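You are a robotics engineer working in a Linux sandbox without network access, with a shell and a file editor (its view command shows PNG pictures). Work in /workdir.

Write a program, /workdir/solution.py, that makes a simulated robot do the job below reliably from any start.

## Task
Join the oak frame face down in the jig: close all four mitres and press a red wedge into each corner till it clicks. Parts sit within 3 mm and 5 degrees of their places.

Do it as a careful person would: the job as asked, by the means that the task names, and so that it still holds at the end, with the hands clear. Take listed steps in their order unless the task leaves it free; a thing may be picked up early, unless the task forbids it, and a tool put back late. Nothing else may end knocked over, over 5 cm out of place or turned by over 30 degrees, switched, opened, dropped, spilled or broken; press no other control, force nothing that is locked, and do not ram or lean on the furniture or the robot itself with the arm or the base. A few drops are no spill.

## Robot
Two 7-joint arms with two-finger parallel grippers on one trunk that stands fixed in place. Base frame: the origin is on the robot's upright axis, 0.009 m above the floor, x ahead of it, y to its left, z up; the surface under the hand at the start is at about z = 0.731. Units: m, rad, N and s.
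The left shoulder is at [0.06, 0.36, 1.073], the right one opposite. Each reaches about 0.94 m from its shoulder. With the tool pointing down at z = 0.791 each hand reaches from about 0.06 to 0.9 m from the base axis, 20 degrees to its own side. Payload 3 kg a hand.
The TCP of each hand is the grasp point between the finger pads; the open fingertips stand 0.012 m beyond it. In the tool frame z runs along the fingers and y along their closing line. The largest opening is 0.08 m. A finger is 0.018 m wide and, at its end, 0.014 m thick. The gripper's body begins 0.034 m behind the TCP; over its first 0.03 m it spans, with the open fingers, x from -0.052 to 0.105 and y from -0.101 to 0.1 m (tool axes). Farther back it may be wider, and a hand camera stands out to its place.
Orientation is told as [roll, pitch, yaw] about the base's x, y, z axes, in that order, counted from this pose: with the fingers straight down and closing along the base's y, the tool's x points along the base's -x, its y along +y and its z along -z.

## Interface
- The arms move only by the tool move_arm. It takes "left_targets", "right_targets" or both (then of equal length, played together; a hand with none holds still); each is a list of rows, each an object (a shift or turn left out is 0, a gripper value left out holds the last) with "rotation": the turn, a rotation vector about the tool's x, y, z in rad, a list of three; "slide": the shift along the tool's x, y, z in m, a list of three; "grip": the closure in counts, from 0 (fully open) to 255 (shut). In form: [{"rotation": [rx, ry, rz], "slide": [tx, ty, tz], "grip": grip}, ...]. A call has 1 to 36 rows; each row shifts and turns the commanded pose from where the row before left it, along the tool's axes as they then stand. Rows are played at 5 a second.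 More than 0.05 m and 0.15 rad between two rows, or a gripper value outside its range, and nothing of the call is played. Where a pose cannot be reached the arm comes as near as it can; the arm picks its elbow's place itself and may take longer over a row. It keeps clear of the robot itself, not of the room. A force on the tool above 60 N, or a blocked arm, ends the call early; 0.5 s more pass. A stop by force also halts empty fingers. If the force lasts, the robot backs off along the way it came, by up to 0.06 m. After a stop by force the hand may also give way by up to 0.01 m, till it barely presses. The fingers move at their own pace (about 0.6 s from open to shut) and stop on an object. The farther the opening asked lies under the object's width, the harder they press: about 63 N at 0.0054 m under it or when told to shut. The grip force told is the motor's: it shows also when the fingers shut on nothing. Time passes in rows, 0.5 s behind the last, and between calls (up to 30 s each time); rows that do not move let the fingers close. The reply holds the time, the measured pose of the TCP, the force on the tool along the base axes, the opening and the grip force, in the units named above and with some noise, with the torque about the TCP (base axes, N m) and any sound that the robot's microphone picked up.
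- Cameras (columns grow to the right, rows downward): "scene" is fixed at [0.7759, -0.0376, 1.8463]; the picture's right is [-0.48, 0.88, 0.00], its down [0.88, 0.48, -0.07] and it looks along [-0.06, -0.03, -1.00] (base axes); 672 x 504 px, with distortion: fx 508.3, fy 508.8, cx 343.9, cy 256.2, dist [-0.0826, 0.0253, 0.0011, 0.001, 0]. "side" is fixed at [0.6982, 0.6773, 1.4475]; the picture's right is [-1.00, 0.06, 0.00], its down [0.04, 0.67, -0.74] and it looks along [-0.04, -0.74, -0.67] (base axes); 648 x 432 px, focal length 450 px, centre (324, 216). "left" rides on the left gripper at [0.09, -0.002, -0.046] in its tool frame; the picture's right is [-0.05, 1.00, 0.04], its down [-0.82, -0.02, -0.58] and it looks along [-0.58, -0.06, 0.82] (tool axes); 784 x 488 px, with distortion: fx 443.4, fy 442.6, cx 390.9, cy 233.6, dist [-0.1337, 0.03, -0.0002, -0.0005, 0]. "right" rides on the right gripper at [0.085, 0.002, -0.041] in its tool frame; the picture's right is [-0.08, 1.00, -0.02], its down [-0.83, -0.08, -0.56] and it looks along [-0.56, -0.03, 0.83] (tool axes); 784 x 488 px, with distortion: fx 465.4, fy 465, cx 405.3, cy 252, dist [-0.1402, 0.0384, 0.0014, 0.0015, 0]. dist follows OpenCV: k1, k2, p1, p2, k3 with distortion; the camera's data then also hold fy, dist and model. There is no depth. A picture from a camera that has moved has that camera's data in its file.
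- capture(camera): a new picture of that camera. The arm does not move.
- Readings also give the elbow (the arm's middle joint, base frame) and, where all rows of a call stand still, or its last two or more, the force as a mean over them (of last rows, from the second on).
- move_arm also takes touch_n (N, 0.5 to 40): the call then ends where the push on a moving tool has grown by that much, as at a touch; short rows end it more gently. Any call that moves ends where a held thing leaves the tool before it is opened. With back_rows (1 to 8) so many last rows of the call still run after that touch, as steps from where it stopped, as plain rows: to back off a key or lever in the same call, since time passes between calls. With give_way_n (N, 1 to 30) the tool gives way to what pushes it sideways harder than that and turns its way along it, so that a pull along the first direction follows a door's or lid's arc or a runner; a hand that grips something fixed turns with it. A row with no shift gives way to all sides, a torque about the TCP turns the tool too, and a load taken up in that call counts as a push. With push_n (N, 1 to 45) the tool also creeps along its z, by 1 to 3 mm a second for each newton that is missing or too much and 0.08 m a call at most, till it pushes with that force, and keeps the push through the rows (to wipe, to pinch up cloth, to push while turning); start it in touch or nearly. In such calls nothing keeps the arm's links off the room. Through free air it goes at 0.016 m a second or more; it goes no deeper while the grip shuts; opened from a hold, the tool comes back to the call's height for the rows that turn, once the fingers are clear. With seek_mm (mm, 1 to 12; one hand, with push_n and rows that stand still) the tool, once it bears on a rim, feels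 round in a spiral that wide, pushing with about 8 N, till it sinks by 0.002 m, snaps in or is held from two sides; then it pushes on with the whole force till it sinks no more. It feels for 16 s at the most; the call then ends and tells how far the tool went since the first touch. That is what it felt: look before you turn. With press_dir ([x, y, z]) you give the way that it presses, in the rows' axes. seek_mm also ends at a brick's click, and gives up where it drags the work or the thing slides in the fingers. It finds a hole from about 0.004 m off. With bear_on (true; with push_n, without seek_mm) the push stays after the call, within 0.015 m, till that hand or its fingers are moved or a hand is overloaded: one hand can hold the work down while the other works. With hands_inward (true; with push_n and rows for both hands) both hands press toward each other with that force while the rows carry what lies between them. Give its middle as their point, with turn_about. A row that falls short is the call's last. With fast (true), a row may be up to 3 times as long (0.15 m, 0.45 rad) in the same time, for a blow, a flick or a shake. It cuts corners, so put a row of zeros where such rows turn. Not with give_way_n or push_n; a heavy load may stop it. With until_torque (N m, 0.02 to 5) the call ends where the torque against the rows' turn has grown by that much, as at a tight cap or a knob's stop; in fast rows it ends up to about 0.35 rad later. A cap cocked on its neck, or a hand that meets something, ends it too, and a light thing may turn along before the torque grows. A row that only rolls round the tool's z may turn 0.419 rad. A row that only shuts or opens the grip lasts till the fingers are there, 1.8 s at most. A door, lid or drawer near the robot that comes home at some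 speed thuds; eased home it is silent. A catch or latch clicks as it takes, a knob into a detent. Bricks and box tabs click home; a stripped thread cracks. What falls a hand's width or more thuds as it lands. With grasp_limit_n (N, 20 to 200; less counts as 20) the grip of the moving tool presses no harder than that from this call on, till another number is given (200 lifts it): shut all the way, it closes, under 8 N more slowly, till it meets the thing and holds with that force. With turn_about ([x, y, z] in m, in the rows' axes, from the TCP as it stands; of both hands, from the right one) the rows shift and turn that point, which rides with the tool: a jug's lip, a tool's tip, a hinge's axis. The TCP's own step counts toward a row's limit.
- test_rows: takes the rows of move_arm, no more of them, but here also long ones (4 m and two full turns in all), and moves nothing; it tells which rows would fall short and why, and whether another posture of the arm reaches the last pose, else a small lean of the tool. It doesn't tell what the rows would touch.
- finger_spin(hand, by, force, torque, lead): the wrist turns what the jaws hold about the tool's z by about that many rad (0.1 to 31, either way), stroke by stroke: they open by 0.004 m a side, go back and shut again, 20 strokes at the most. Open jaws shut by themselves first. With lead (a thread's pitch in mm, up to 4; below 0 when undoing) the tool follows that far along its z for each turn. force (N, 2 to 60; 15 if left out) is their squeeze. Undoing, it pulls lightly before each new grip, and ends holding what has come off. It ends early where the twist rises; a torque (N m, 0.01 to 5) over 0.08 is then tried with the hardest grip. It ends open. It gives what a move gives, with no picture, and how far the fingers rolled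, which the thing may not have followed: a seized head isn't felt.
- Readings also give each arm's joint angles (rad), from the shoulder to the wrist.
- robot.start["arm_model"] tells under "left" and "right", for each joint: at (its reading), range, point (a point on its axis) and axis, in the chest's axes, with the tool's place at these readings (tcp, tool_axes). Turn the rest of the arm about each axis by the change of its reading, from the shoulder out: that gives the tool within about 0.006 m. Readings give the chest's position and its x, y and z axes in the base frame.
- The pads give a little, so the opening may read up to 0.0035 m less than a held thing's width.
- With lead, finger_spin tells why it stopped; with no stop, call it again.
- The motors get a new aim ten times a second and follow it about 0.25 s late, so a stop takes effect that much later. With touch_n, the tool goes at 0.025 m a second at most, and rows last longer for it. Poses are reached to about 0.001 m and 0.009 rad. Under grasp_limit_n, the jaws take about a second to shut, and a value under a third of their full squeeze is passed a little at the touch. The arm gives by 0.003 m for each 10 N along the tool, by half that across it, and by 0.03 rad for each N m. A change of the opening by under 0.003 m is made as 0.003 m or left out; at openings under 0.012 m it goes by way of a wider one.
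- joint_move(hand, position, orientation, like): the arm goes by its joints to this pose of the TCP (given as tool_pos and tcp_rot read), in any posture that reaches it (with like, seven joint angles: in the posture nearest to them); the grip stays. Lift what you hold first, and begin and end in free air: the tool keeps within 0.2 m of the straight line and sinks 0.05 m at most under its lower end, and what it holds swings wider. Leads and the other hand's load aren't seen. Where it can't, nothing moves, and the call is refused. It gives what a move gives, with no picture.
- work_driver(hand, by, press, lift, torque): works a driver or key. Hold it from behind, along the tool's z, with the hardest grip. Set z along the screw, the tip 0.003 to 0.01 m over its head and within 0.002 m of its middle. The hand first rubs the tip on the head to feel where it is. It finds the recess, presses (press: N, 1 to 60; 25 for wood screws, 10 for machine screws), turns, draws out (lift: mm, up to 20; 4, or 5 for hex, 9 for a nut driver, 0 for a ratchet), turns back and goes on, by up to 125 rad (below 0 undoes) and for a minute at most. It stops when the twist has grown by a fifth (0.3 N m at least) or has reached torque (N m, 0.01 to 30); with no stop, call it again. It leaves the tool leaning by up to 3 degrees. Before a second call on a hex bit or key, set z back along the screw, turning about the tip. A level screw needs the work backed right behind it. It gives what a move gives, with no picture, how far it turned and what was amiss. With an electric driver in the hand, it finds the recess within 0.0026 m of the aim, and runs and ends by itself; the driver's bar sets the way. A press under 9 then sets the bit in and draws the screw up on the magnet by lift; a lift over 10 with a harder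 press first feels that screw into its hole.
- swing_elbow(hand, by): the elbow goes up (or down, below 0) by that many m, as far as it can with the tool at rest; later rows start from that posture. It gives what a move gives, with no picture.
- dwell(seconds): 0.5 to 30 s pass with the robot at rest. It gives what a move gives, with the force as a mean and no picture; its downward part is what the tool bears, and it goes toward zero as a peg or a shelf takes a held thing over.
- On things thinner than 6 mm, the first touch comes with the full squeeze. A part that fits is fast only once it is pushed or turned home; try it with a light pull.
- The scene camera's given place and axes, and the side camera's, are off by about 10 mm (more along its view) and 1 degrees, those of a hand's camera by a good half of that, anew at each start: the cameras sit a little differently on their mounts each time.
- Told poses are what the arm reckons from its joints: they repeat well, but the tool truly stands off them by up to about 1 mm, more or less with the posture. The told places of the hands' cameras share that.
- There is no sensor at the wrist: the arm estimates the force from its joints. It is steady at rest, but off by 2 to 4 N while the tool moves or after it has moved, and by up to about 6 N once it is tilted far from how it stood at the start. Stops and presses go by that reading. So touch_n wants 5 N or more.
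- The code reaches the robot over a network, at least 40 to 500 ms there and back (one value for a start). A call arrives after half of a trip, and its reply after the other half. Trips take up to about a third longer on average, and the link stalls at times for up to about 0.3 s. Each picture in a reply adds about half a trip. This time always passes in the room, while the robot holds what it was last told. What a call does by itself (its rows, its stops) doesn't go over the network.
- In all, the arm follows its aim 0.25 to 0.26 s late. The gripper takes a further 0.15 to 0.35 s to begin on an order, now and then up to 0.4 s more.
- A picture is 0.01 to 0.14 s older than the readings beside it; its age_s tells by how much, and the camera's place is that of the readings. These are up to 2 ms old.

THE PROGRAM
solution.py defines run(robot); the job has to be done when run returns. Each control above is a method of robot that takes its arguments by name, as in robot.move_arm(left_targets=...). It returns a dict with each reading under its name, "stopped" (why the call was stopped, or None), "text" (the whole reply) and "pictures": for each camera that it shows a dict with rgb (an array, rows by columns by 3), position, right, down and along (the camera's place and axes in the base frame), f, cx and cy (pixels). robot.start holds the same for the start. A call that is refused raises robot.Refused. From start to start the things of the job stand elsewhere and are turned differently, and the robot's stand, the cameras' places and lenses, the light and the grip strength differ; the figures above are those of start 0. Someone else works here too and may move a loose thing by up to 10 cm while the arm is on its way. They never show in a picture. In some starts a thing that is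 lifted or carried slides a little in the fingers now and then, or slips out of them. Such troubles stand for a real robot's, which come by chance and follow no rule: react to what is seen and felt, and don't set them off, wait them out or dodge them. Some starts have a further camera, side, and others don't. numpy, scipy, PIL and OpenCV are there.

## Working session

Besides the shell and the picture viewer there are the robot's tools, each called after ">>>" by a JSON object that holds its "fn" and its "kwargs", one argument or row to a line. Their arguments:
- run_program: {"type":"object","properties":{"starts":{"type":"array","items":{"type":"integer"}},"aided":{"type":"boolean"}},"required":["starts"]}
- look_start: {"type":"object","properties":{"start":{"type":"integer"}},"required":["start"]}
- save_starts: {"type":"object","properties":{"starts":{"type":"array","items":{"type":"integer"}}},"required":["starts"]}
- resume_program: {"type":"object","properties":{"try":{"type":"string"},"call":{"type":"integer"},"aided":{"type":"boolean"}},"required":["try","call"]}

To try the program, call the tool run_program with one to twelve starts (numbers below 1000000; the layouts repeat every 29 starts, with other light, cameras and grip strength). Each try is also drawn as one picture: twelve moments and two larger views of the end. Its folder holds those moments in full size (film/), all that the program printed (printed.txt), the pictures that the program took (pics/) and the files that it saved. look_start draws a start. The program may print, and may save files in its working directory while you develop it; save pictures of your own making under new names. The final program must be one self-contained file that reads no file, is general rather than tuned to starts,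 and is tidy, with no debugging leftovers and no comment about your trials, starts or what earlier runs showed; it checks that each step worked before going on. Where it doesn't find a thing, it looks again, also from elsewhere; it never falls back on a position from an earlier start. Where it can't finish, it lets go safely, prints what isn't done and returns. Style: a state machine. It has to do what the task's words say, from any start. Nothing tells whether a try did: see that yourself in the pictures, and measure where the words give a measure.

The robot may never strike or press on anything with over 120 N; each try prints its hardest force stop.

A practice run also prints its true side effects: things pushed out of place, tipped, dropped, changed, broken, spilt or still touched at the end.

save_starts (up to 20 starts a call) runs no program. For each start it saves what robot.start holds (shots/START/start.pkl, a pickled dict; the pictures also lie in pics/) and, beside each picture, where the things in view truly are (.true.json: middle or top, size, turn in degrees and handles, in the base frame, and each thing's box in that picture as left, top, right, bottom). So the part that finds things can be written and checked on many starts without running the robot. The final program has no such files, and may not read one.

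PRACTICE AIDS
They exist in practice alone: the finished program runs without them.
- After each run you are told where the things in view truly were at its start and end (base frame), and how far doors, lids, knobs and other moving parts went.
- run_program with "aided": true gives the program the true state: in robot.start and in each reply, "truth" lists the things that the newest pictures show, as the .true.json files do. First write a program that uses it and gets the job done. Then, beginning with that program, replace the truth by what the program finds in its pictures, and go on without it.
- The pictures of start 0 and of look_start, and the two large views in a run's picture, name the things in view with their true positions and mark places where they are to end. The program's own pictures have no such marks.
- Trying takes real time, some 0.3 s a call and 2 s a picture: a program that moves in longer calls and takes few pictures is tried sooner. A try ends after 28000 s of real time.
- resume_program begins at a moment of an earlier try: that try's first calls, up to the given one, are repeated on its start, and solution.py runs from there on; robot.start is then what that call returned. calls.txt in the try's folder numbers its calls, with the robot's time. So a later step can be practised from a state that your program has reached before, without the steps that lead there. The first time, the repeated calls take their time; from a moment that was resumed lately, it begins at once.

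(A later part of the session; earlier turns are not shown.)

```bash
cd /workdir && grep -m1 -B24 "did not click" runs/015_start6/log.txt | cut -c1-230 | grep -v "^  #.*\(join\|capture\)"; grep -c heard runs/015_start6/log.txt; grep -h heard runs/01[45]*/log.txt | sed 's/.*heard/heard/' | sort | uniq -c; grep -B1 "stopped on its way" runs/015_start3/log.txt | cut -c1-400; grep -h "60 N\|force on the tool" runs/015_start0/log.txt | cut -c1-400
```

```text
== start_wedge
  #423 t=539.4 move r 4  p [491.2  24.5 822.2] r [  0.11   0.   136.71] F [0.7, -0.6, 0.2] E [ 229. -219. 1314.] gap 18.9 26N  
  #426 t=543.6 move r 1  p [ 497.5 -221.   836.6] r [ 0.    0.11 30.6 ] F [0.18, -0.31, 1.07] E [ 199. -316. 1365.] gap 18.9 27N  
   heldw err [-1.  -0.8  1.5 89.6]
   mouth 0.76 [ 0.18 -0.15  0.77]
  #428 t=544.6 move r 1  p [ 497.3 -220.9  818.4] r [ 0.    0.11 30.08] F [0.2, 0.6, 0.9] E [ 214. -312. 1357.] gap 18.9 26N  
  #429 t=547.4 move r 11 {'touch_n': 8} p [ 498.  -221.2  791.9] r [ 0.    0.11 30.08] F [-0.5, 0.7, 0.5] E [ 235. -305. 1343.] gap 18.9 27N  
   lowered [ 0.29 -0.12 -0.26] [-0.03  0.04 -0.1 ]
  #430 t=548.8 move r 3  p [ 498.  -221.2  791.8] r [ 0.    0.11 30.08] F [-0.5, 0.63, 0.48] E [ 235. -305. 1343.] gap 29.9 0N  
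  #431 t=550.2 move r 4  p [ 497.3 -221.4  821.5] r [ 0.    0.11 30.08] F [-0.6, -0.3, -0.4] E [ 211. -313. 1359.] gap 29.9 0N  
== press_wedge
  #432 t=551.4 move r 3  p [ 497.4 -221.2  808.6] r [ 0.    0.11 30.08] F [-0.57, -0.45, 0.41] E [ 221. -310. 1352.] gap 0.0 21N  
  #433 t=555.3 move r 27 {'touch_n': 12} p [ 498.  -221.2  790.6] r [ 0.    0.11 30.08] F [0.5, 0.3, 0.3] E [ 236. -305. 1343.] gap 0.0 21N stopped in row 16 (right hand): TOUCH 
   press 12 [ 0.49 -0.01 -0.16] 0
  #434 t=557.4 move r 15 {'touch_n': 22} p [ 498.  -220.9  790.6] r [ 0.    0.11 30.08] F [0.2, -0.8, 2.1] E [ 236. -305. 1343.] gap 0.0 21N stopped in row 7 (right hand): TOUCH 
   press 22 [ 0.49  0.29 -0.16] 0
  #435 t=559.9 move r 15 {'touch_n': 32} p [ 498.  -220.8  790.6] r [ 0.    0.11 30.08] F [0.2, 0.9, 3.4] E [ 236. -305. 1343.] gap 0.0 21N stopped in row 10 (right hand): TOUCH 
   press 32 [ 0.49  0.39 -0.16] 0
  #436 t=562.8 move r 15 {'touch_n': 40} p [ 498.1 -220.5  790.4] r [ 0.   -0.11 30.42] F [-0.9, -0.7, 5.1] E [ 236. -306. 1343.] gap 0.0 21N stopped in row 11 (right hand): TOUCH 
   press 40 [ 0.59  0.69 -0.36] 0
  #437 t=564.2 move r 4  p [ 496.7 -222.4  820.6] r [ 0.   -0.11 30.42] F [-0.1, 0.0, 0.9] E [ 211. -314. 1359.] gap 0.0 22N  
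!! the wedge did not click
3
      2 heard': 'snap', 'stops so far': '1, the hardest at 60 N'}
     37 heard': 'snap'}
  #1345 t=2118.8 join r 0  p [ 627.2 -488.3 1105.7] r [ 7.96 17.76 16.5 ] F [0.6, -0.7, -1.4] E [ 232. -393. 1348.] gap 41.8 0N stopped (right hand): the arm was blocked; the commanded pose is now the measured one {'the right forearm leant on something, up to 64 N': '', 'stops so far': 1}
!! the right arm stopped on its way
  #465 t=650.7 move l 27 {'touch_n': 12} p [625.6 -79.9 777.6] r [   0.      0.   -163.18] F [-1.0, 1.1, 1.6] E [ 297.  176. 1201.] gap 2.2 0N stopped in row 16 (left hand): the force on the tool passed its limit at 60 N (the readings are from after the stop); the commanded pose is now the measured one {'heard': 'snap', 'stops so far': '1, the hardest at 60 N'}
  #466 t=652.0 move l 3  p [625.1 -77.8 806.9] r [   0.11    0.11 -163.18] F [-1.6, -0.1, 1.4] E [ 291.  182. 1220.] gap 0.0 0N  {'stops so far': '1, the hardest at 60 N'}
  #467 t=654.4 join l 0  p [681.9  15.1 809.2] r [  0.   0. -95.] F [-2.0, -0.9, -0.5] E [ 315.  222. 1224.] gap 0.0 0N  {'stops so far': '1, the hardest at 60 N'}
  #468 t=656.7 join l 0  p [737.4 109.4 810.5] r [ -0.11   0.   -27.5 ] F [-2.3, -0.3, 0.8] E [ 337.  259. 1214.] gap 0.0 0N  {'stops so far': '1, the hardest at 60 N'}
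  #469 t=658.9 join l 0  p [793.7 203.9 812.4] r [ 0.    0.17 40.39] F [-0.5, -0.4, -0.3] E [ 360.  295. 1185.] gap 0.0 0N  {'stops so far': '1, the hardest at 60 N'}
  #470 t=660.6 move l 3  p [793.7 203.7 812.3] r [ 0.    0.23 40.28] F [-0.4, -0.48, -0.43] E [ 360.  295. 1185.] gap 29.0 0N  {'stops so far': '1, the hardest at 60 N'}
  #471 t=661.4 move l 1  p [793.7 203.7 812.3] r [ 0.    0.23 40.28] F [-0.4, -0.52, -0.42] E [ 360.  295. 1185.] gap 29.0 0N  {'stops so far': '1, the hardest at 60 N'}
  #473 t=662.8 move l 2  p [793.9 203.7 783.3] r [ 0.    0.23 40.28] F [-1.1, 0.9, 0.5] E [ 366.  294. 1168.] gap 29.0 0N  {'stops so far': '1, the hardest at 60 N'}
  #474 t=665.8 move l 12 {'touch_n': 8} p [793.7 203.5 757.3] r [ 0.    0.23 40.28] F [-0.9, 0.1, 1.1] E [ 370.  293. 1151.] gap 29.0 0N  {'stops so far': '1, the hardest at 60 N'}
  #475 t=667.5 move l 3  p [793.7 203.4 757.4] r [ 0.    0.17 39.82] F [-1.32, -0.04, 1.16] E [ 370.  293. 1151.] gap 17.7 63N  {'stops so far': '1, the hardest at 60 N'}
  #476 t=668.7 move l 3  p [793.5 203.3 810.9] r [ 0.11  0.29 39.82] F [-2.7, -0.2, -0.2] E [ 360.  295. 1184.] gap 17.7 63N  {'stops so far': '1, the hardest at 60 N'}
  #477 t=670.5 join l 0  p [644.5 101.4 810.6] r [ 0.23  0.   20.28] F [-0.7, 0.0, -0.1] E [ 295.  258. 1276.] gap 17.7 64N  {'stops so far': '1, the hardest at 60 N'}
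  #478 t=671.9 join l 0  p [494.9  -0.  810.5] r [ 0.23  0.11 -0.11] F [-2.5, -1.9, 1.1] E [ 230.  220. 1314.] gap 17.7 63N  {'stops so far': '1, the hardest at 60 N'}
  #479 t=672.8 move l 1  p [495.1  -0.1 810.5] r [0.23 0.11 0.  ] F [-2.67, -1.72, 1.09] E [ 230.  220. 1314.] gap 17.7 63N  {'stops so far': '1, the hardest at 60 N'}
  #481 t=674.0 move l 2  p [494.9   0.2 773.9] r [0.23 0.11 0.  ] F [-1.6, 0.2, 1.6] E [ 246.  208. 1294.] gap 17.7 63N  {'stops so far': '1, the hardest at 60 N'}
  #482 t=676.9 move l 11 {'touch_n': 8} p [495.6  -0.2 748.6] r [0.11 0.11 0.  ] F [-2.1, 0.2, 2.5] E [ 256.  199. 1279.] gap 17.7 63N  {'stops so far': '1, the hardest at 60 N'}
  #483 t=678.5 move l 3  p [495.3   0.2 748.2] r [0.11 0.11 0.  ] F [-2.19, 0.51, 1.49] E [ 256.  199. 1278.] gap 28.6 0N  {'stops so far': '1, the hardest at 60 N'}
  #484 t=680.0 move l 4  p [495.    0.5 778.2] r [0.11 0.11 0.  ] F [-1.8, -0.4, 0.0] E [ 244.  210. 1297.] gap 28.6 0N  {'stops so far': '1, the hardest at 60 N'}
  #485 t=681.1 move l 2  p [495.1   0.2 812.5] r [0.11 0.11 0.  ] F [-1.5, -1.1, 0.1] E [ 229.  222. 1315.] gap 28.6 0N  {'stops so far': '1, the hardest at 60 N'}
  #486 t=682.5 join l 0  p [497.8  36.3 818. ] r [-5.67 13.29 22.12] F [-0.9, -0.5, 1.0] E [ 234.  242. 1323.] gap 28.6 0N  {'stops so far': '1, the hardest at 60 N'}
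  #487 t=683.7 join l 0  p [500.3  73.6 823.5] r [-0.11 28.88 44.92] F [-0.9, 1.2, 0.8] E [ 249.  267. 1323.] gap 28.6 0N  {'stops so far': '1, the hardest at 60 N'}
  #488 t=684.5 move l 1  p [500.3  73.6 823.5] r [-0.11 28.76 44.81] F [-1.27, 0.97, 0.73] E [ 249.  267. 1323.] gap 28.6 0N  {'stops so far': '1, the hardest at 60 N'}
  #490 t=686.0 join l 0  p [525.1  -3.  823.7] r [ 0.11 28.82 44.81] F [0.0, 1.9, 0.8] E [ 265.  235. 1294.] gap 28.6 0N  {'stops so far': '1, the hardest at 60 N'}
  #491 t=686.9 move l 1  p [524.8  -3.1 823.9] r [-0.11 28.82 44.69] F [0.04, 1.68, 0.83] E [ 265.  235. 1295.] gap 28.6 0N  {'stops so far': '1, the hardest at 60 N'}
  #493 t=689.6 join l 0  p [470.  118.1 950.2] r [-5.21 18.28 29.28] F [-0.5, -0.2, 0.3] E [ 141.  321. 1387.] gap 28.6 0N  {'stops so far': '1, the hardest at 60 N'}
  #494 t=691.3 join l 0  p [ 415.1  239.4 1077. ] r [-5.1   8.08 14.5 ] F [-1.2, -0.3, 0.6] E [ -21.  351. 1389.] gap 28.6 0N  {'stops so far': '1, the hardest at 60 N'}
  #495 t=693.5 join l 0  p [ 361.2  359.6 1202.3] r [-0.11  0.11 -0.11] F [-1.5, 0.0, 0.0] E [-115.  351. 1349.] gap 28.6 0N  {'stops so far': '1, the hardest at 60 N'}
  #496 t=695.2 join r 0  p [ 514.1 -313.4 1085.3] r [  8.08   4.93 -29.68] F [0.5, 0.9, -0.1] E [  50. -348. 1399.] gap 0.0 43N  {'stops so far': '1, the hardest at 60 N'}
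  #497 t=697.8 join r 0  p [ 666.6 -268.8  968.1] r [  9.63  16.62 -58.79] F [1.6, 2.5, -0.4] E [ 233. -348. 1350.] gap 0.0 43N  {'stops so far': '1, the hardest at 60 N'}
  #498 t=700.1 join r 0  p [ 820.1 -222.6  850.3] r [  0.17  28.42 -90.01] F [-0.9, 0.1, -2.7] E [ 368. -337. 1180.] gap 0.0 43N  {'stops so far': '1, the hardest at 60 N'}
  #499 t=700.9 move r 1  p [ 820.1 -222.5  850.4] r [  0.17  28.42 -89.9 ] F [-0.9, 0.18, -2.73] E [ 368. -337. 1180.] gap 0.0 43N  {'stops so far': '1, the hardest at 60 N'}
  #501 t=702.9 join r 0  p [ 751.5 -181.5  848.1] r [  0.    28.88 -90.01] F [1.7, 2.0, -1.5] E [ 335. -316. 1243.] gap 0.0 43N  {'stops so far': '1, the hardest at 60 N'}
  #502 t=703.8 move r 1  p [ 751.6 -181.6  847.9] r [ -0.11  28.88 -90.13] F [1.76, 1.99, -1.35] E [ 335. -316. 1243.] gap 0.0 43N  {'stops so far': '1, the hardest at 60 N'}
  #504 t=705.4 join r 0  p [654.2 -71.2 845.5] r [ -0.17  20.11 -45.09] F [1.5, 1.6, -1.6] E [ 309. -262. 1261.] gap 0.0 43N  {'stops so far': '1, the hardest at 60 N'}
  #505 t=706.9 join r 0  p [557.7  40.1 841.3] r [ 0.23 28.71  0.29] F [0.6, 2.2, -1.8] E [ 295. -198. 1231.] gap 0.0 43N  {'stops so far': '1, the hardest at 60 N'}
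  #506 t=707.7 move r 1  p [557.4  40.4 841.5] r [ 0.23 28.76  0.  ] F [0.44, 1.82, -2.2] E [ 295. -198. 1231.] gap 0.0 43N  {'stops so far': '1, the hardest at 60 N'}
  #508 t=710.3 join r 0  p [511.7 -35.7 839. ] r [ 0.23 28.76  0.  ] F [0.8, 1.6, 1.2] E [ 269. -235. 1291.] gap 0.0 42N  {'stops so far': '1, the hardest at 60 N'}
  #509 t=711.2 move r 1  p [511.8 -35.7 839.2] r [ 0.23 28.76  0.  ] F [0.83, 1.57, 1.29] E [ 269. -235. 1291.] gap 0.0 43N  {'stops so far': '1, the hardest at 60 N'}
  #511 t=714.0 join r 0  p [496.3   0.4 808.2] r [-0.11 -0.17  0.  ] F [0.8, 0.6, -1.3] E [ 231. -219. 1313.] gap 0.0 43N  {'stops so far': '1, the hardest at 60 N'}
  #512 t=715.7 move r 3  p [496.5  -0.5 808.2] r [-0.11 -0.17  0.  ] F [0.69, 1.21, -1.45] E [ 231. -219. 1313.] gap 29.0 0N  {'stops so far': '1, the hardest at 60 N'}
  #513 t=716.5 move r 1  p [496.5  -0.5 808.2] r [-0.17 -0.17  0.  ] F [0.65, 1.34, -1.47] E [ 231. -219. 1313.] gap 29.0 0N  {'stops so far': '1, the hardest at 60 N'}
  #515 t=717.8 move r 2  p [496.3  -0.6 773.9] r [-0.11 -0.17  0.  ] F [2.6, -0.6, -0.6] E [ 245. -207. 1294.] gap 29.0 0N  {'stops so far': '1, the hardest at 60 N'}
  #516 t=720.7 move r 11 {'touch_n': 8} p [496.   -0.9 748.1] r [-0.17 -0.17  0.  ] F [0.7, 1.5, 0.8] E [ 256. -198. 1278.] gap 29.0 0N  {'stops so far': '1, the hardest at 60 N'}
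  #517 t=722.3 move r 3  p [496.   -1.1 748. ] r [-0.17 -0.17  0.  ] F [0.51, 1.33, 0.89] E [ 256. -198. 1278.] gap 17.7 63N  {'stops so far': '1, the hardest at 60 N'}
  #518 t=724.0 move r 4  p [496.1  -1.2 810.3] r [-0.17 -0.17  0.  ] F [1.3, 0.9, -0.7] E [ 230. -220. 1315.] gap 17.7 63N  {'stops so far': '1, the hardest at 60 N'}
  #519 t=725.5 join r 0  p [641.2 -81.9 816.9] r [ -0.11   0.06 -35.98] F [0.9, -0.1, 0.0] E [ 290. -250. 1276.] gap 17.7 63N  {'stops so far': '1, the hardest at 60 N'}
  #520 t=727.3 join r 0  p [ 785.2 -162.   823.9] r [  0.29  -0.17 -71.79] F [0.3, 2.0, 0.7] E [ 353. -277. 1191.] gap 17.7 63N  {'stops so far': '1, the hardest at 60 N'}
  #521 t=728.1 move r 1  p [ 785.1 -162.2  823.8] r [  0.29  -0.17 -71.68] F [0.81, 2.14, 0.4] E [ 353. -278. 1191.] gap 17.7 63N  {'stops so far': '1, the hardest at 60 N'}
  #523 t=729.2 move r 1  p [ 784.7 -162.4  804.8] r [  0.06  -0.11 -71.22] F [1.1, -0.4, -1.6] E [ 357. -276. 1181.] gap 17.7 63N  {'stops so far': '1, the hardest at 60 N'}
  #524 t=732.1 move r 11 {'touch_n': 8} p [ 784.9 -162.5  777.8] r [ -0.06  -0.11 -71.22] F [-1.0, 0.3, -0.2] E [ 362. -275. 1164.] gap 17.7 63N  {'stops so far': '1, the hardest at 60 N'}
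  #525 t=733.9 move r 3  p [ 784.9 -162.5  777.8] r [ -0.06  -0.11 -71.22] F [-0.92, 0.43, -0.53] E [ 362. -275. 1164.] gap 28.6 0N  {'stops so far': '1, the hardest at 60 N'}
  #526 t=735.5 move r 4  p [ 785.  -162.3  807.9] r [ -0.06  -0.11 -71.22] F [2.8, 0.4, -2.8] E [ 356. -276. 1182.] gap 28.6 0N  {'stops so far': '1, the hardest at 60 N'}
  #527 t=736.8 move r 3  p [ 785.5 -162.3  794.9] r [ -0.06  -0.11 -71.22] F [-0.11, 1.43, -0.04] E [ 359. -275. 1174.] gap 0.0 48N  {'stops so far': '1, the hardest at 60 N'}
  #528 t=741.0 move r 27 {'touch_n': 12} p [ 785.4 -162.   777.9] r [ -0.11  -0.11 -71.22] F [3.0, -0.1, -1.2] E [ 362. -274. 1163.] gap 0.0 48N stopped in row 18 (right hand): TOUCH {'heard': 'snap', 'stops so far': '1, the hardest at 60 N'}
  #529 t=742.4 move r 3  p [ 784.3 -162.3  807.1] r [  0.11  -0.23 -71.73] F [1.7, 2.0, -1.1] E [ 356. -275. 1182.] gap 0.0 48N  {'stops so far': '1, the hardest at 60 N'}
  #530 t=743.3 move r 1  p [ 784.4 -162.1  809.2] r [  0.11  -0.11 -71.73] F [1.5, 2.3, -1.7] E [ 355. -276. 1184.] gap 0.0 48N  {'stops so far': '1, the hardest at 60 N'}
  #531 t=744.8 join r 0  p [ 796.9 -121.4  989.2] r [  0.11  28.71 -90.18] F [0.7, 0.8, -1.7] E [ 331. -302. 1245.] gap 0.0 48N  {'stops so far': '1, the hardest at 60 N'}
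  #532 t=745.7 move r 1  p [ 797.  -121.5  989.2] r [  0.11  28.71 -90.13] F [0.43, 0.61, -1.91] E [ 331. -302. 1245.] gap 0.0 48N  {'stops so far': '1, the hardest at 60 N'}
  #534 t=747.7 join r 0  p [685.  -54.8 986. ] r [  0.29  28.71 -90.13] F [2.3, 0.8, 0.8] E [ 259. -284. 1321.] gap 0.0 48N  {'stops so far': '1, the hardest at 60 N'}
  #535 t=748.5 move r 1  p [685.1 -54.8 985.7] r [  0.11  28.71 -90.13] F [2.39, 0.7, 0.39] E [ 259. -284. 1320.] gap 0.0 48N  {'stops so far': '1, the hardest at 60 N'}
  #537 t=750.9 join r 0  p [ 577.  -156.7 1058.2] r [ 10.08  16.5  -58.5 ] F [0.8, 0.5, -0.4] E [ 137. -337. 1390.] gap 0.0 48N  {'stops so far': '1, the hardest at 60 N'}
  #538 t=752.6 join r 0  p [ 468.3 -258.3 1130.8] r [  8.42   4.81 -29.68] F [2.6, 1.3, -2.0] E [  -4. -351. 1393.] gap 0.0 48N  {'stops so far': '1, the hardest at 60 N'}
  #539 t=754.4 join r 0  p [ 360.3 -359.7 1202.9] r [ 0.11 -0.11  0.  ] F [0.7, 0.6, -0.6] E [-116. -351. 1348.] gap 0.0 48N  {'stops so far': '1, the hardest at 60 N'}
  #540 t=756.0 join l 0  p [ 359.1  360.  1203.2] r [-0.11  0.   -0.11] F [-2.6, -0.5, 1.1] E [-116.  351. 1348.] gap 28.6 0N  {'stops so far': '1, the hardest at 60 N'}
```

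```bash
cd /workdir && wc -l src/* && cat src/10_geometry.py src/30_arm.py
```

```text
  184 src/10_geometry.py
  164 src/20_view.py
  149 src/30_arm.py
   73 src/40_calibrate.py
  132 src/45_find.py
  214 src/50_plan.py
  457 src/60_job.py
 1373 total
"""Join the oak frame in its jig: lay in the four mitred sides, then press a wedge into each corner."""
import copy
import itertools
from dataclasses import dataclass
from functools import lru_cache

import cv2
import numpy as np
from scipy import ndimage
from scipy.optimize import least_squares
from scipy.spatial.transform import Rotation

MM = 0.001
X, Y, Z = np.eye(3)


# ---------------------------------------------------------------- geometry

def turn(vector):
    return Rotation.from_rotvec(vector).as_matrix()


def rotvec(matrix):
    return Rotation.from_matrix(matrix).as_rotvec()


def norm(vector):
    return np.linalg.norm(vector, axis=-1)


def unit(vector):
    return vector / np.maximum(norm(vector), 1e-12)[..., None]


def heading(vector):
    return np.arctan2(vector[1], vector[0])


def wrap(angle):
    return (angle + np.pi) % (2 * np.pi) - np.pi


def lattice(*axes):
    return np.stack(np.meshgrid(*axes, indexing="ij"), -1).astype(float)


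class Pose:
    """A place p and axes R. Poses chain with @; calling one maps points out of its frame."""

    def __init__(self, p=np.zeros(3), R=np.eye(3)):
        self.p, self.R = np.array(p, float), R

    def __matmul__(self, other):
        return Pose(self(other.p), self.R @ other.R)

    def __call__(self, points):
        return points @ self.R.T + self.p

    def local(self, points):
        return (points - self.p) @ self.R

    def inverse(self):
        return Pose(-self.p @ self.R, self.R.T)

    def moved(self, shift, spin=np.zeros(3)):
        return Pose(self.p + shift, turn(spin) @ self.R)


class Shape:
    """A solid made of upright prisms on one floor, given in mm at nominal size."""

    CELL = 0.2 * MM

    def __init__(self, name, floor, prisms, spacing):
        self.name, self.floor = name, floor * MM
        self.prisms = [(np.array(outline, float) * MM, top * MM) for outline, top in prisms]
        self.corners = np.array([[*xy, z] for outline, top in self.prisms
                                 for xy in outline for z in (self.floor, top)])
        self.half = abs(self.corners).max(0)
        self.origin = -self.half[:2] - MM
        self.tops = np.full(np.ceil(-2 * self.origin / self.CELL).astype(int), -1, np.float32)
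        for outline, top in self.prisms:
            cells = np.round((outline - self.origin)[:, ::-1] / self.CELL * 16).astype(np.int32)
            cv2.fillPoly(self.tops, [cells], top, shift=4)
        self.points, self.tangents, self.outward = self.sample_edges(spacing * MM)

    def holds(self, points):
        cells = np.round((points[..., :2] - self.origin) / self.CELL).astype(int)
        cells = np.clip(cells, 0, np.array(self.tops.shape) - 1)
        return (points[..., 2] > self.floor) & (points[..., 2] < self.tops[cells[..., 0], cells[..., 1]])

    def sample_edges(self, spacing):
        """Points on the convex edges, with the edge's direction and the way out of the solid."""
        points, tangents = [], []
        for outline, top in self.prisms:
            for a, b in zip(outline, np.roll(outline, -1, 0)):
                for start, end in np.array([[[*a, top], [*b, top]], [[*a, self.floor], [*b, self.floor]],
                                            [[*a, self.floor], [*a, top]]]):
                    length = norm(end - start)
                    count = max(2, round(min(length / spacing, 2.5 * np.sqrt(length / spacing))))
                    points += [start + (end - start) * (k + 1) / (count + 1) for k in range(count)]
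                    tangents += [unit(end - start)] * count
        points, tangents = np.array(points), np.array(tangents)
        across = unit(np.cross(tangents, [0.3, 0.5, 0.8]))
        angles = np.linspace(0, 2 * np.pi, 24, endpoint=False)[:, None, None]
        ring = np.cos(angles) * across + np.sin(angles) * np.cross(tangents, across)
        inside = self.holds(points + MM * ring)
        convex = (inside.mean(0) < 0.4) & inside.any(0)
        return points[convex], tangents[convex], -unit((ring * inside[..., None]).sum(0))[convex]


class Rim(Shape):
    """The mouth of a hole: of its edges only the upper ones are looked for."""

    def sample_edges(self, spacing):
        edges = super().sample_edges(spacing)
        return [part[edges[0][:, 2] == 0] for part in edges]


def rectangle(x0, x1, y0, y1):
    return [(x0, y0), (x1, y0), (x1, y1), (x0, y1)]


def mirrored(outline):
    return list(outline) + [(-x, y) for x, y in reversed(outline)]


def side_shape(name, length):
    """A side face down: x along it, its outer face at -y, the rabbet at +y, a pocket in each mitre."""
    end = length / 2
    mouth, along, inward = np.array([end - 15, -3]), unit(np.array([-1, 1])), unit(np.array([-1, -1]))
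    pocket = [mouth + a * along + b * inward for a, b in ((-4.25, 0), (-6.7, 10.2), (6.7, 10.2), (4.25, 0))]
    tip, heel = (end, -18), (end - 36, 18)
    return Shape(name, -11, [(mirrored([tip, heel]), -2.7), (mirrored([tip, *pocket, (end - 29, 11)]), 11)], 2.5)


def jig_shape():
    """The plate with two bars at each corner; the origin is in the plate's upper face."""
    bars = [(np.array(bar) * signs, 12) for signs in itertools.product((1, -1), repeat=2)
            for bar in (rectangle(65, 122.3, 87.3, 97.3), rectangle(112.3, 122.3, 45.3, 85.4))]
    return Shape("jig", -14, [(rectangle(-130, 130, -105, 105), -1)] + bars, 6)


def bow_tie(length, end, waist):
    return [(length, -end), (length, end), (0, waist), (-length, end), (-length, -end), (0, -waist)]


LONG, SHORT, JIG = side_shape("long side", 220), side_shape("short side", 170), jig_shape()
WEDGE = Shape("wedge", -6.4, [(bow_tie(10, 6.35, 4.1), 6.4)], 2)
POCKET = Rim("pocket", -2, [(bow_tie(10.2, 6.7, 4.25), 0)], 1.5)


class Thing:
    """A shape at a pose and a scale; support is the share of its edges that the views confirmed."""

    def __init__(self, shape, pose, scale, support=0.0, views=()):
        self.shape, self.pose, self.scale, self.support, self.views = shape, pose, scale, support, views

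    def at(self, pose):
        return Thing(self.shape, pose, self.scale, self.support, self.views)

    def place(self, points):
        return self.pose(points * self.scale)

    def holds(self, points):
        return self.shape.holds(self.pose.local(points) / self.scale)

    @property
    def half(self):
        return self.shape.half * self.scale

    @property
    def corners(self):
        return self.place(self.shape.corners)

    @property
    def edges(self):
        return self.place(self.shape.points)

    @property
    def foot(self):
        return self.corners[:, 2].min()


# ---------------------------------------------------------------- arms

DOWN = np.diag([-1.0, 1.0, -1.0])
OPEN = 0.08
TIP = 0.012


class Setback(Exception):
    """A step did not work; the state machine looks again and decides how to go on."""


def attitude(yaw, lean=np.zeros(3)):
    """Tool axes with the fingers down, turned by yaw, then leaning about a level axis."""
    return turn(lean) @ turn(Z * yaw) @ DOWN


def yaw_and_lean(R):
    axis = np.cross(R[:, 2], Z)
    lean = unit(axis) * np.arctan2(norm(axis), -R[2, 2])
    return heading((turn(-lean) @ R @ DOWN)[:, 0]), lean


def box(x, y, z):
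    return lattice(x, y, z).reshape(-1, 3)


class Arm:
    """One arm with its gripper and its camera. aim is the pose that it was last told to take."""

    UPPER, FORE, WRIST, HAND = 0.327, 0.393, 0.088, 0.207

    def __init__(self, robot, name):
        self.robot, self.name, self.reply = robot, name, robot.start
        self.model = {key: np.array(value, float) for key, value in robot.start["arm_model"][name].items()}
        self.chest = Pose(robot.start["chest position"], np.transpose(robot.start["chest axes"]))
        self.shoulder = self.chest(self.model["point"][0])
        self.side = np.sign(self.shoulder[1])
        self.rest = Pose(self.shoulder + [0.3, 0, 0.13], attitude(0))
        self.aim = self.tool
        self.mount = self.tool.inverse() @ View(robot.start["pictures"][name]).told
        self.correction, self.wood = Pose(), None
        self.clicks = 0

    def reading(self, key):
        return np.array(self.reply[f"{self.name}_{key}"], float)

    @property
    def tool(self):
        return Pose(self.reading("tool_pos"), Rotation.from_euler("xyz", self.reading("tcp_rot")).as_matrix() @ DOWN)

    @property
    def gap(self):
        return float(self.reading("finger_gap"))

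    def posture(self, pose):
        """For a tool pose: the wrist's distance from the shoulder, its bend, and its roll from mid-range."""
        axis = pose.R[:, 2]
        line = pose.p - self.HAND * axis - self.shoulder
        ahead = unit(line - axis * (line @ axis))
        line = line - self.WRIST * ahead
        stretch = norm(line)
        cosine = (stretch ** 2 + self.FORE ** 2 - self.UPPER ** 2) / (2 * stretch * self.FORE)
        droop = 0.21 + np.arccos(min(1.0, cosine))
        forearm = np.cos(droop) * unit(line) - np.sin(droop) * unit(Z - line * line[2] / stretch ** 2)
        return stretch, forearm @ ahead, wrap(heading(-forearm @ pose.R) + self.side * np.pi / 4)

    def slack(self, pose):
        """The room that the arm has to spare at a tool pose; below 0 it is out of reach or out of its lane."""
        stretch, bend, roll = self.posture(pose)
        hand, wrist = self.side * pose.p[1], self.side * pose(-Z * self.HAND)[1]
        lane = min(max(hand, abs(self.shoulder[1])) + 0.05 - wrist, min(hand, wrist) + 0.2)
        return min(0.708 - stretch, stretch - 0.3, (bend - 0.25) / 4, (2.55 - abs(roll)) / 4, lane)

    def chain(self, angles):
        """The tool's pose and the elbow's place at these joint angles."""
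        model, links = self.model, [self.chest]
        for point, R in zip(model["point"], turn(model["axis"] * (angles - model["at"])[:, None])):
            links.append(links[-1] @ Pose(point - R @ point, R))
        return links[-1] @ Pose(model["tcp"], model["tool_axes"].T), links[3](model["point"][3])

    def joints(self, pose):
        """Joint angles for a tool pose, with the elbow up and no farther out than the shoulder."""
        def misfit(angles):
            tool, elbow = self.chain(angles)
            outboard = max(0.0, self.side * (elbow[1] - self.shoulder[1]) + 0.01)
            return [*300 * (tool.p - pose.p), *50 * (tool.R - pose.R).ravel(), 40 * outboard, 0.4 * angles[2]]

        low, high = self.model["range"].T
        roll = (low[6] + high[6]) / 2 + self.side * self.posture(pose)[2]
        guess = np.clip([0.2, 0.3, 0, 2, 0, 1, roll], low + 0.1, high - 0.1)
        return least_squares(misfit, guess, bounds=(low + 0.05, high - 0.02), ftol=1e-4, max_nfev=80).x

    def path(self, goal, step, swing, start=None):
        """Poses on the straight way to a goal, turning the way round that the wrist allows."""
        start = start or self.aim
        (yaw, lean), (end_yaw, end_lean) = yaw_and_lean(start.R), yaw_and_lean(goal.R)
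        bearing = heading(goal.p - self.shoulder) - heading(start.p - self.shoulder)
        rough = self.posture(goal)[2] - self.posture(start)[2] + bearing
        spin = rough + wrap(end_yaw - yaw - rough)
        count = int(max(norm(goal.p - start.p) / step, (abs(spin) + 2 * norm(end_lean - lean)) / swing)) + 1
        return [Pose(start.p + t * (goal.p - start.p), attitude(yaw + t * spin, lean + t * (end_lean - lean)))
                for t in np.arange(1, count + 1) / count]

    def note(self, reply, aim):
        """Take in the reply to a move. False if the move ended early."""
        self.reply = reply
        self.clicks += any(sound in str(reply.get("heard")) for sound in ("snap", "click"))
        whole = not reply["stopped"] and not any("out of reach" in key for key in reply)
        self.aim = aim if whole else self.tool
        return whole

    def travel(self, goal):
        """Go to a pose through free air, in short stages that keep the elbow tucked in."""
        for pose in self.path(goal, 0.2, 1.6):
            reply = self.robot.joint_move(hand=self.name, position=pose.p.tolist(), like=self.joints(pose).tolist(),
                                          orientation=Rotation.from_matrix(pose.R @ DOWN).as_euler("xyz").tolist())
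            if not self.note(reply, pose):
                raise Setback(f"the {self.name} arm stopped on its way")

    def move(self, *goals, step=0.02, gap=None, rest=0, **options):
        """Go straight through nearby goals, then stand still for rest rows. False if it ended early."""
        poses = [self.aim]
        for goal in goals:
            poses += self.path(goal, step, 0.14, poses[-1])
        poses += poses[-1:] * rest
        rows = [{"rotation": rotvec(a.R.T @ b.R).tolist(), "slide": a.local(b.p).tolist()}
                for a, b in zip(poses, poses[1:])]
        if gap is not None:
            rows[0]["grip"] = int(np.clip(round(255 * (1 - gap / OPEN)), 0, 255))
        return all(self.note(self.robot.move_arm(**{f"{self.name}_targets": rows[k:k + 36]}, **options), poses[-1])
                   for k in range(0, len(rows), 36))

    def grip(self, gap):
        self.move(gap=gap, rest=3)

    def look(self):
        self.move(rest=1)
        view = View(self.robot.capture(camera=self.name)["pictures"][self.name], self)
        for side in (1, -1):
            span = side * (self.gap / 2 - 2 * MM), side * (self.gap / 2 + 0.028)
            view.cover(self.tool(box((-0.013, 0.013), span, (-0.03, TIP + 2 * MM))))
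        return view

    def viewpoint(self, target, distance, yaw, tilt):
        """The tool pose that has a target in the middle of the picture; tilt turns the camera downward."""
        R = attitude(yaw) @ turn(Y * tilt)
        return Pose(target - R @ self.mount(Z * distance), R)
```

```bash
cd /workdir && cat src/50_plan.py
```

```text
# ---------------------------------------------------------------- planning

BOARD = 10 * MM
SIDE_HEIGHT = 22 * MM
RABBET_WALL = np.array([0, -3.5, 11]) * MM
WEDGE_TWINS = [Pose(R=turn(axis * np.pi)) for axis in (0 * X, X, Y, Z)]


@lru_cache
def hand_points(gap, margin):
    """Points on the gripper's skin in tool axes, the fingers grown sideways by a margin."""
    wide, deep = np.linspace(-1, 1, 9), np.linspace(0, 1, 8)
    finger = np.vstack([box(wide * (9 * MM + margin), gap / 2 + deep * (14.5 * MM + margin), (TIP, 4 * MM, -4 * MM)),
                        box(wide * (11 * MM + margin), gap / 2 + deep * (25 * MM + margin), [-12 * MM])])
    body = box((-0.026, 0, 0.026), np.linspace(-0.104, 0.104, 21), [-0.032])
    fittings = [box([x], wide * 0.05, [z]) for x, z in ((-0.055, -0.042), (0.06, -0.04), (0.09, -0.04), (0.108, -0.054))]
    return np.vstack([finger, finger * [1, -1, 1], body, *fittings])


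def side_grips(side):
    """Ways to hold a side by its rabbet wall, as cost, tool pose in its frame and width. Best with an end in sight."""
    for yaw, lean, shift, depth in itertools.product((0, np.pi), (0, 0.14, -0.14, 0.28, -0.28, 0.43, -0.43),
                                                     np.array([0, 15, -15, 30, -30, 48, -48]) * MM, (11, 7.5)):
        R = attitude(yaw) @ turn(Y * lean)
        tip = (RABBET_WALL - Z * depth * MM + attitude(yaw)[:, 0] * shift) * side.scale + Z * 9 * MM * abs(np.sin(lean))
        cost = 5 * abs(lean) + abs(side.shape.half[0] - 0.075 - shift) / 0.05 + (11 - depth) / 3
        yield cost, Pose(tip - TIP * R[:, 2], R), 29 * MM * side.scale


def wedge_grips(wedge):
    """Ways to hold a wedge by two upright faces, as cost, tool pose in its frame and width. Best by its ends."""
    down = -wedge.pose.R[2]
    for closing in (X, -X, Y, -Y):
        if abs(closing @ down) > 0.3:
            continue
        along = unit(down - closing * (closing @ down))
        for lean, short, shift in itertools.product(np.radians([0, 10, -10, 20, -20, 28, -28, 38, 46]),
                                                    (-1.3, 0, 1.5, 3.2), (0, 4, -4)):
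            R = np.column_stack([np.cross(closing, along), closing, along]) @ turn(Y * lean)
            cost = 5 * abs(lean) + (short + 1.3) ** 2 / 6 + abs(shift) / 5 + abs(closing[1])
            yield cost, Pose(R @ [shift * MM, 0, -short * MM - TIP], R), 2 * abs(closing) @ wedge.half


def landings(part, pose, tilts=()):
    """Where to let go of a part so that it comes to lie at a pose, as cost and pose. Tilted, it settles by itself."""
    ways = []
    for tilt in (0 * X, *tilts):
        edge = part.half * (np.cross(unit(tilt), Z) - Z)
        tipped = pose @ Pose(edge, turn(tilt)) @ Pose(-edge)
        ways += [(8 * np.sqrt(norm(tilt)), tipped @ twin) for twin in (WEDGE_TWINS if part.shape is WEDGE else [Pose()])]
    return ways


class Ground:
    """The table's height and a map of where it is bare; anywhere else a board may lie on it."""

    CELL = 1.5 * MM

    def __init__(self, height):
        self.height = height
        self.points = lattice(np.arange(0.2, 1.15, self.CELL), np.arange(-0.75, 0.75, self.CELL), [height + BOARD])[:, :, 0]
        self.votes = np.zeros(self.points.shape[:2])

    def add(self, view):
        colour, seen = view.from_above(self.points)
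        wooden = np.sign(cv2.medianBlur(warmth(colour), 5) - view.arm.wood)
        self.votes += seen * wooden / norm(self.points - view.pose.p) ** 4

    def holds(self, points):
        cells = np.round((points[:, :2] - self.points[0, 0, :2]) / self.CELL).astype(int)
        covered = self.votes[tuple(np.clip(cells, 0, np.array(self.votes.shape) - 1).T)] <= 0
        return points[:, 2] < self.height + np.where(covered, BOARD, MM)


@dataclass(eq=False)
class Place:
    """Where a part belongs in the jig, the part that is there, and whether that one is home."""
    shape: Shape
    middle: tuple
    yaw: float
    part: Thing = None
    home: bool = False

    def pose(self, jig):
        return jig.pose @ Pose(np.array(self.middle) * MM * jig.scale, turn(Z * self.yaw))


@dataclass
class Carry:
    """A plan: an arm takes a part with a grip, its fingers at these gaps before and after, and brings it to a goal."""
    arm: Arm
    part: Thing
    grip: Pose
    width: float
    gaps: tuple
    goal: Pose


class Bench:
    """What is known of the table, the jig and the parts, and the ways in which the arms can get at them."""

    def __init__(self, arms, ground, jig):
        self.arms, self.ground, self.jig = arms, ground, jig
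        self.seats = [Place(LONG, (0, -67, 11), 0), Place(LONG, (0, 67, 11), np.pi),
                      Place(SHORT, (92, 0, 11), np.pi / 2), Place(SHORT, (-92, 0, 11), -np.pi / 2)]
        self.pockets = [Place(WEDGE, (95 * x, 70 * y, 22), heading([x, -y])) for x in (1, -1) for y in (1, -1)]
        self.loose, self.failed_grips = [], []

    def others(self, part=None):
        placed = [place.part for place in self.seats + self.pockets if place.part]
        return [thing for thing in (self.jig, *self.loose, *placed) if thing is not part]

    def missing(self, *shapes):
        """Whether a part of one of these shapes has still to be found."""
        empty = [place.shape for place in self.seats + self.pockets if not place.part]
        return any(empty.count(shape) > [part.shape for part in self.loose].count(shape) for shape in shapes)

    def free(self, points, part=None):
        return not any(thing.holds(points).any() for thing in (self.ground, *self.others(part)))

    def play(self, part, pose, grip, width):
        """The room that each finger has beside a part at a pose; 0 where the hand does not fit."""
        for play in (5 * MM, 3.2 * MM, 2 * MM):
            points = (pose @ grip)(hand_points(width + 2 * play, play))
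            if points[:, 2].min() > part.at(pose).foot + MM and self.free(points, part):
                return play
        return 0

    def plan_carry(self, part, goals, steepest=1.0):
        """The easiest way to bring a part to one of the goals, with the tool leaning no more than that; or None."""
        def strain(arm, tool):
            slack = arm.slack(tool) if -tool.R[2, 2] > np.cos(steepest) else -1
            return max(0, 1 - slack / 0.02) + 2 * max(0, -arm.side * tool.p[1]) if slack > 0 else np.inf

        least, plan = np.inf, None
        grips = wedge_grips(part) if part.shape is WEDGE else side_grips(part)
        for cost, grip, width in sorted(grips, key=lambda grip: grip[0]):
            tool = part.pose @ grip
            cost += 3 * sum(norm(tool.p - failed.p) < 0.01 and abs(tool.R[:, 1] @ failed.R[:, 1]) > 0.9
                            for failed in self.failed_grips)
            able = {arm: total for arm in self.arms if cost < least and (total := cost + strain(arm, tool)) < least}
            before = self.play(part, part.pose, grip, width) if able else 0
            for arm, (extra, goal) in itertools.product(able if before else (), goals):
                total = able[arm] + extra + strain(arm, goal @ grip) + 7 * MM / before - 1.4
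                after = self.play(part, goal, grip, width) if total < least else 0
                if after and (total := total + 7 * MM / after - 1.4) < least:
                    least, plan = total, Carry(arm, part, grip, width, (width + 2 * before, width + 2 * after), goal)
        return plan

    def plan_fit(self, part, place):
        """A way to bring a part to its place. A wedge is only started in its pocket; a far side may be rolled in."""
        pose = place.pose(self.jig)
        if part.shape is WEDGE:
            return self.plan_carry(part, landings(part, pose.moved(Z * (part.half[2] - 3.5 * MM))), steepest=0.52)
        if self.free(part.at(pose.moved(Z * 3 * MM)).place(part.shape.points * [0.9, 0.8, 1]), part):
            return self.plan_carry(part, landings(part, pose, [-X * tilt for tilt in (0.06, 0.12, 0.2, 0.28)]))
        return None

    def spare_poses(self, part):
        """Poses for a part on the bare table with room round it, those between the arms first."""
        spots = box(self.jig.pose.p[0] + np.arange(-0.27, 0.1, 0.03), np.arange(-0.39, 0.4, 0.03),
                    [self.ground.height + part.half[2]])
        wide = part.half + 0.02
        area = box(np.arange(-wide[0], wide[0], 6 * MM), np.arange(-wide[1], wide[1], 6 * MM), [3 * MM - part.half[2]])
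        for spot in sorted(spots, key=lambda spot: norm(spot[:2] - (0.5, 0))):
            for yaw in np.radians([90, -90, 0, 180, 45, -45, 135, -135]):
                points = Pose(spot, turn(Z * yaw))(area)
                if points[:, 0].min() > self.jig.pose.p[0] - 0.32 and self.free(points, part):
                    yield Pose(spot, turn(Z * yaw))

    def plan_aside(self, part, place):
        """A way to lay a part flat on the bare table, such that it can go on from there to a place."""
        tilts = [axis * tilt for axis in (X, -X, Y, -Y) for tilt in (0.2, 0.4)] if part.shape is WEDGE else []
        for pose in itertools.islice(self.spare_poses(part), 32 if self.can_lift(part) else 0):
            plan = self.plan_carry(part, landings(part, pose, tilts))
            if plan and (part.shape is not place.shape or self.when_at(part, pose, self.plan_fit, place)):
                return plan
        return None

    def can_lift(self, part):
        return self.plan_carry(part, [(0, part.pose)]) is not None

    @staticmethod
    def when_at(part, pose, question, *details):
        """The answer to a question about a part, were it at another pose."""
        true_pose, part.pose = part.pose, pose
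        answer = question(part, *details)
        part.pose = true_pose
        return answer

    def plan_touch(self, part, *points):
        """An arm and its poses that put the shut fingertips on these points of a part's upper face; or None."""
        arms = sorted(self.arms, key=lambda arm: norm(points[0] - arm.aim.p))
        for lean, arm in itertools.product(np.radians([0, 10, -10, 20, -20, 28, -28, 36, 42, 48]), arms):
            for yaw in yaw_and_lean(arm.aim.R)[0] + np.array(sorted(range(-11, 13), key=abs)) * np.pi / 12:
                R = attitude(yaw) @ turn(Y * lean)
                poses = [Pose(point - R @ [-9 * MM * np.sign(lean), 0, TIP], R) for point in points]
                if all(arm.slack(pose) > 4 * MM and self.free(pose(hand_points(0, 2 * MM)) + Z * 2 * MM, part)
                       for pose in poses):
                    return arm, poses
        return None

    def plan_drag(self, part):
        """An arm and its poses that draw a part by its upper face to where it can be lifted; or None."""
        top = part.pose.p + Z * abs(part.pose.R[2]) @ part.half if part.shape is WEDGE else part.place(RABBET_WALL)
        for distance, bearing in itertools.product((0.02, 0.04, 0.06, 0.09, 0.12, 0.16), np.arange(12) * np.pi / 6):
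            shift = turn(Z * bearing) @ X * distance
            clear = all(self.free(part.edges + Z * 3 * MM + t * shift, part) for t in np.linspace(0.2, 1.2, 12))
            touch = clear and self.plan_touch(part, top, top + shift)
            if touch and all(self.when_at(part, part.pose.moved(t * shift), self.can_lift) for t in (0.7, 1)):
                return touch
        return None
```

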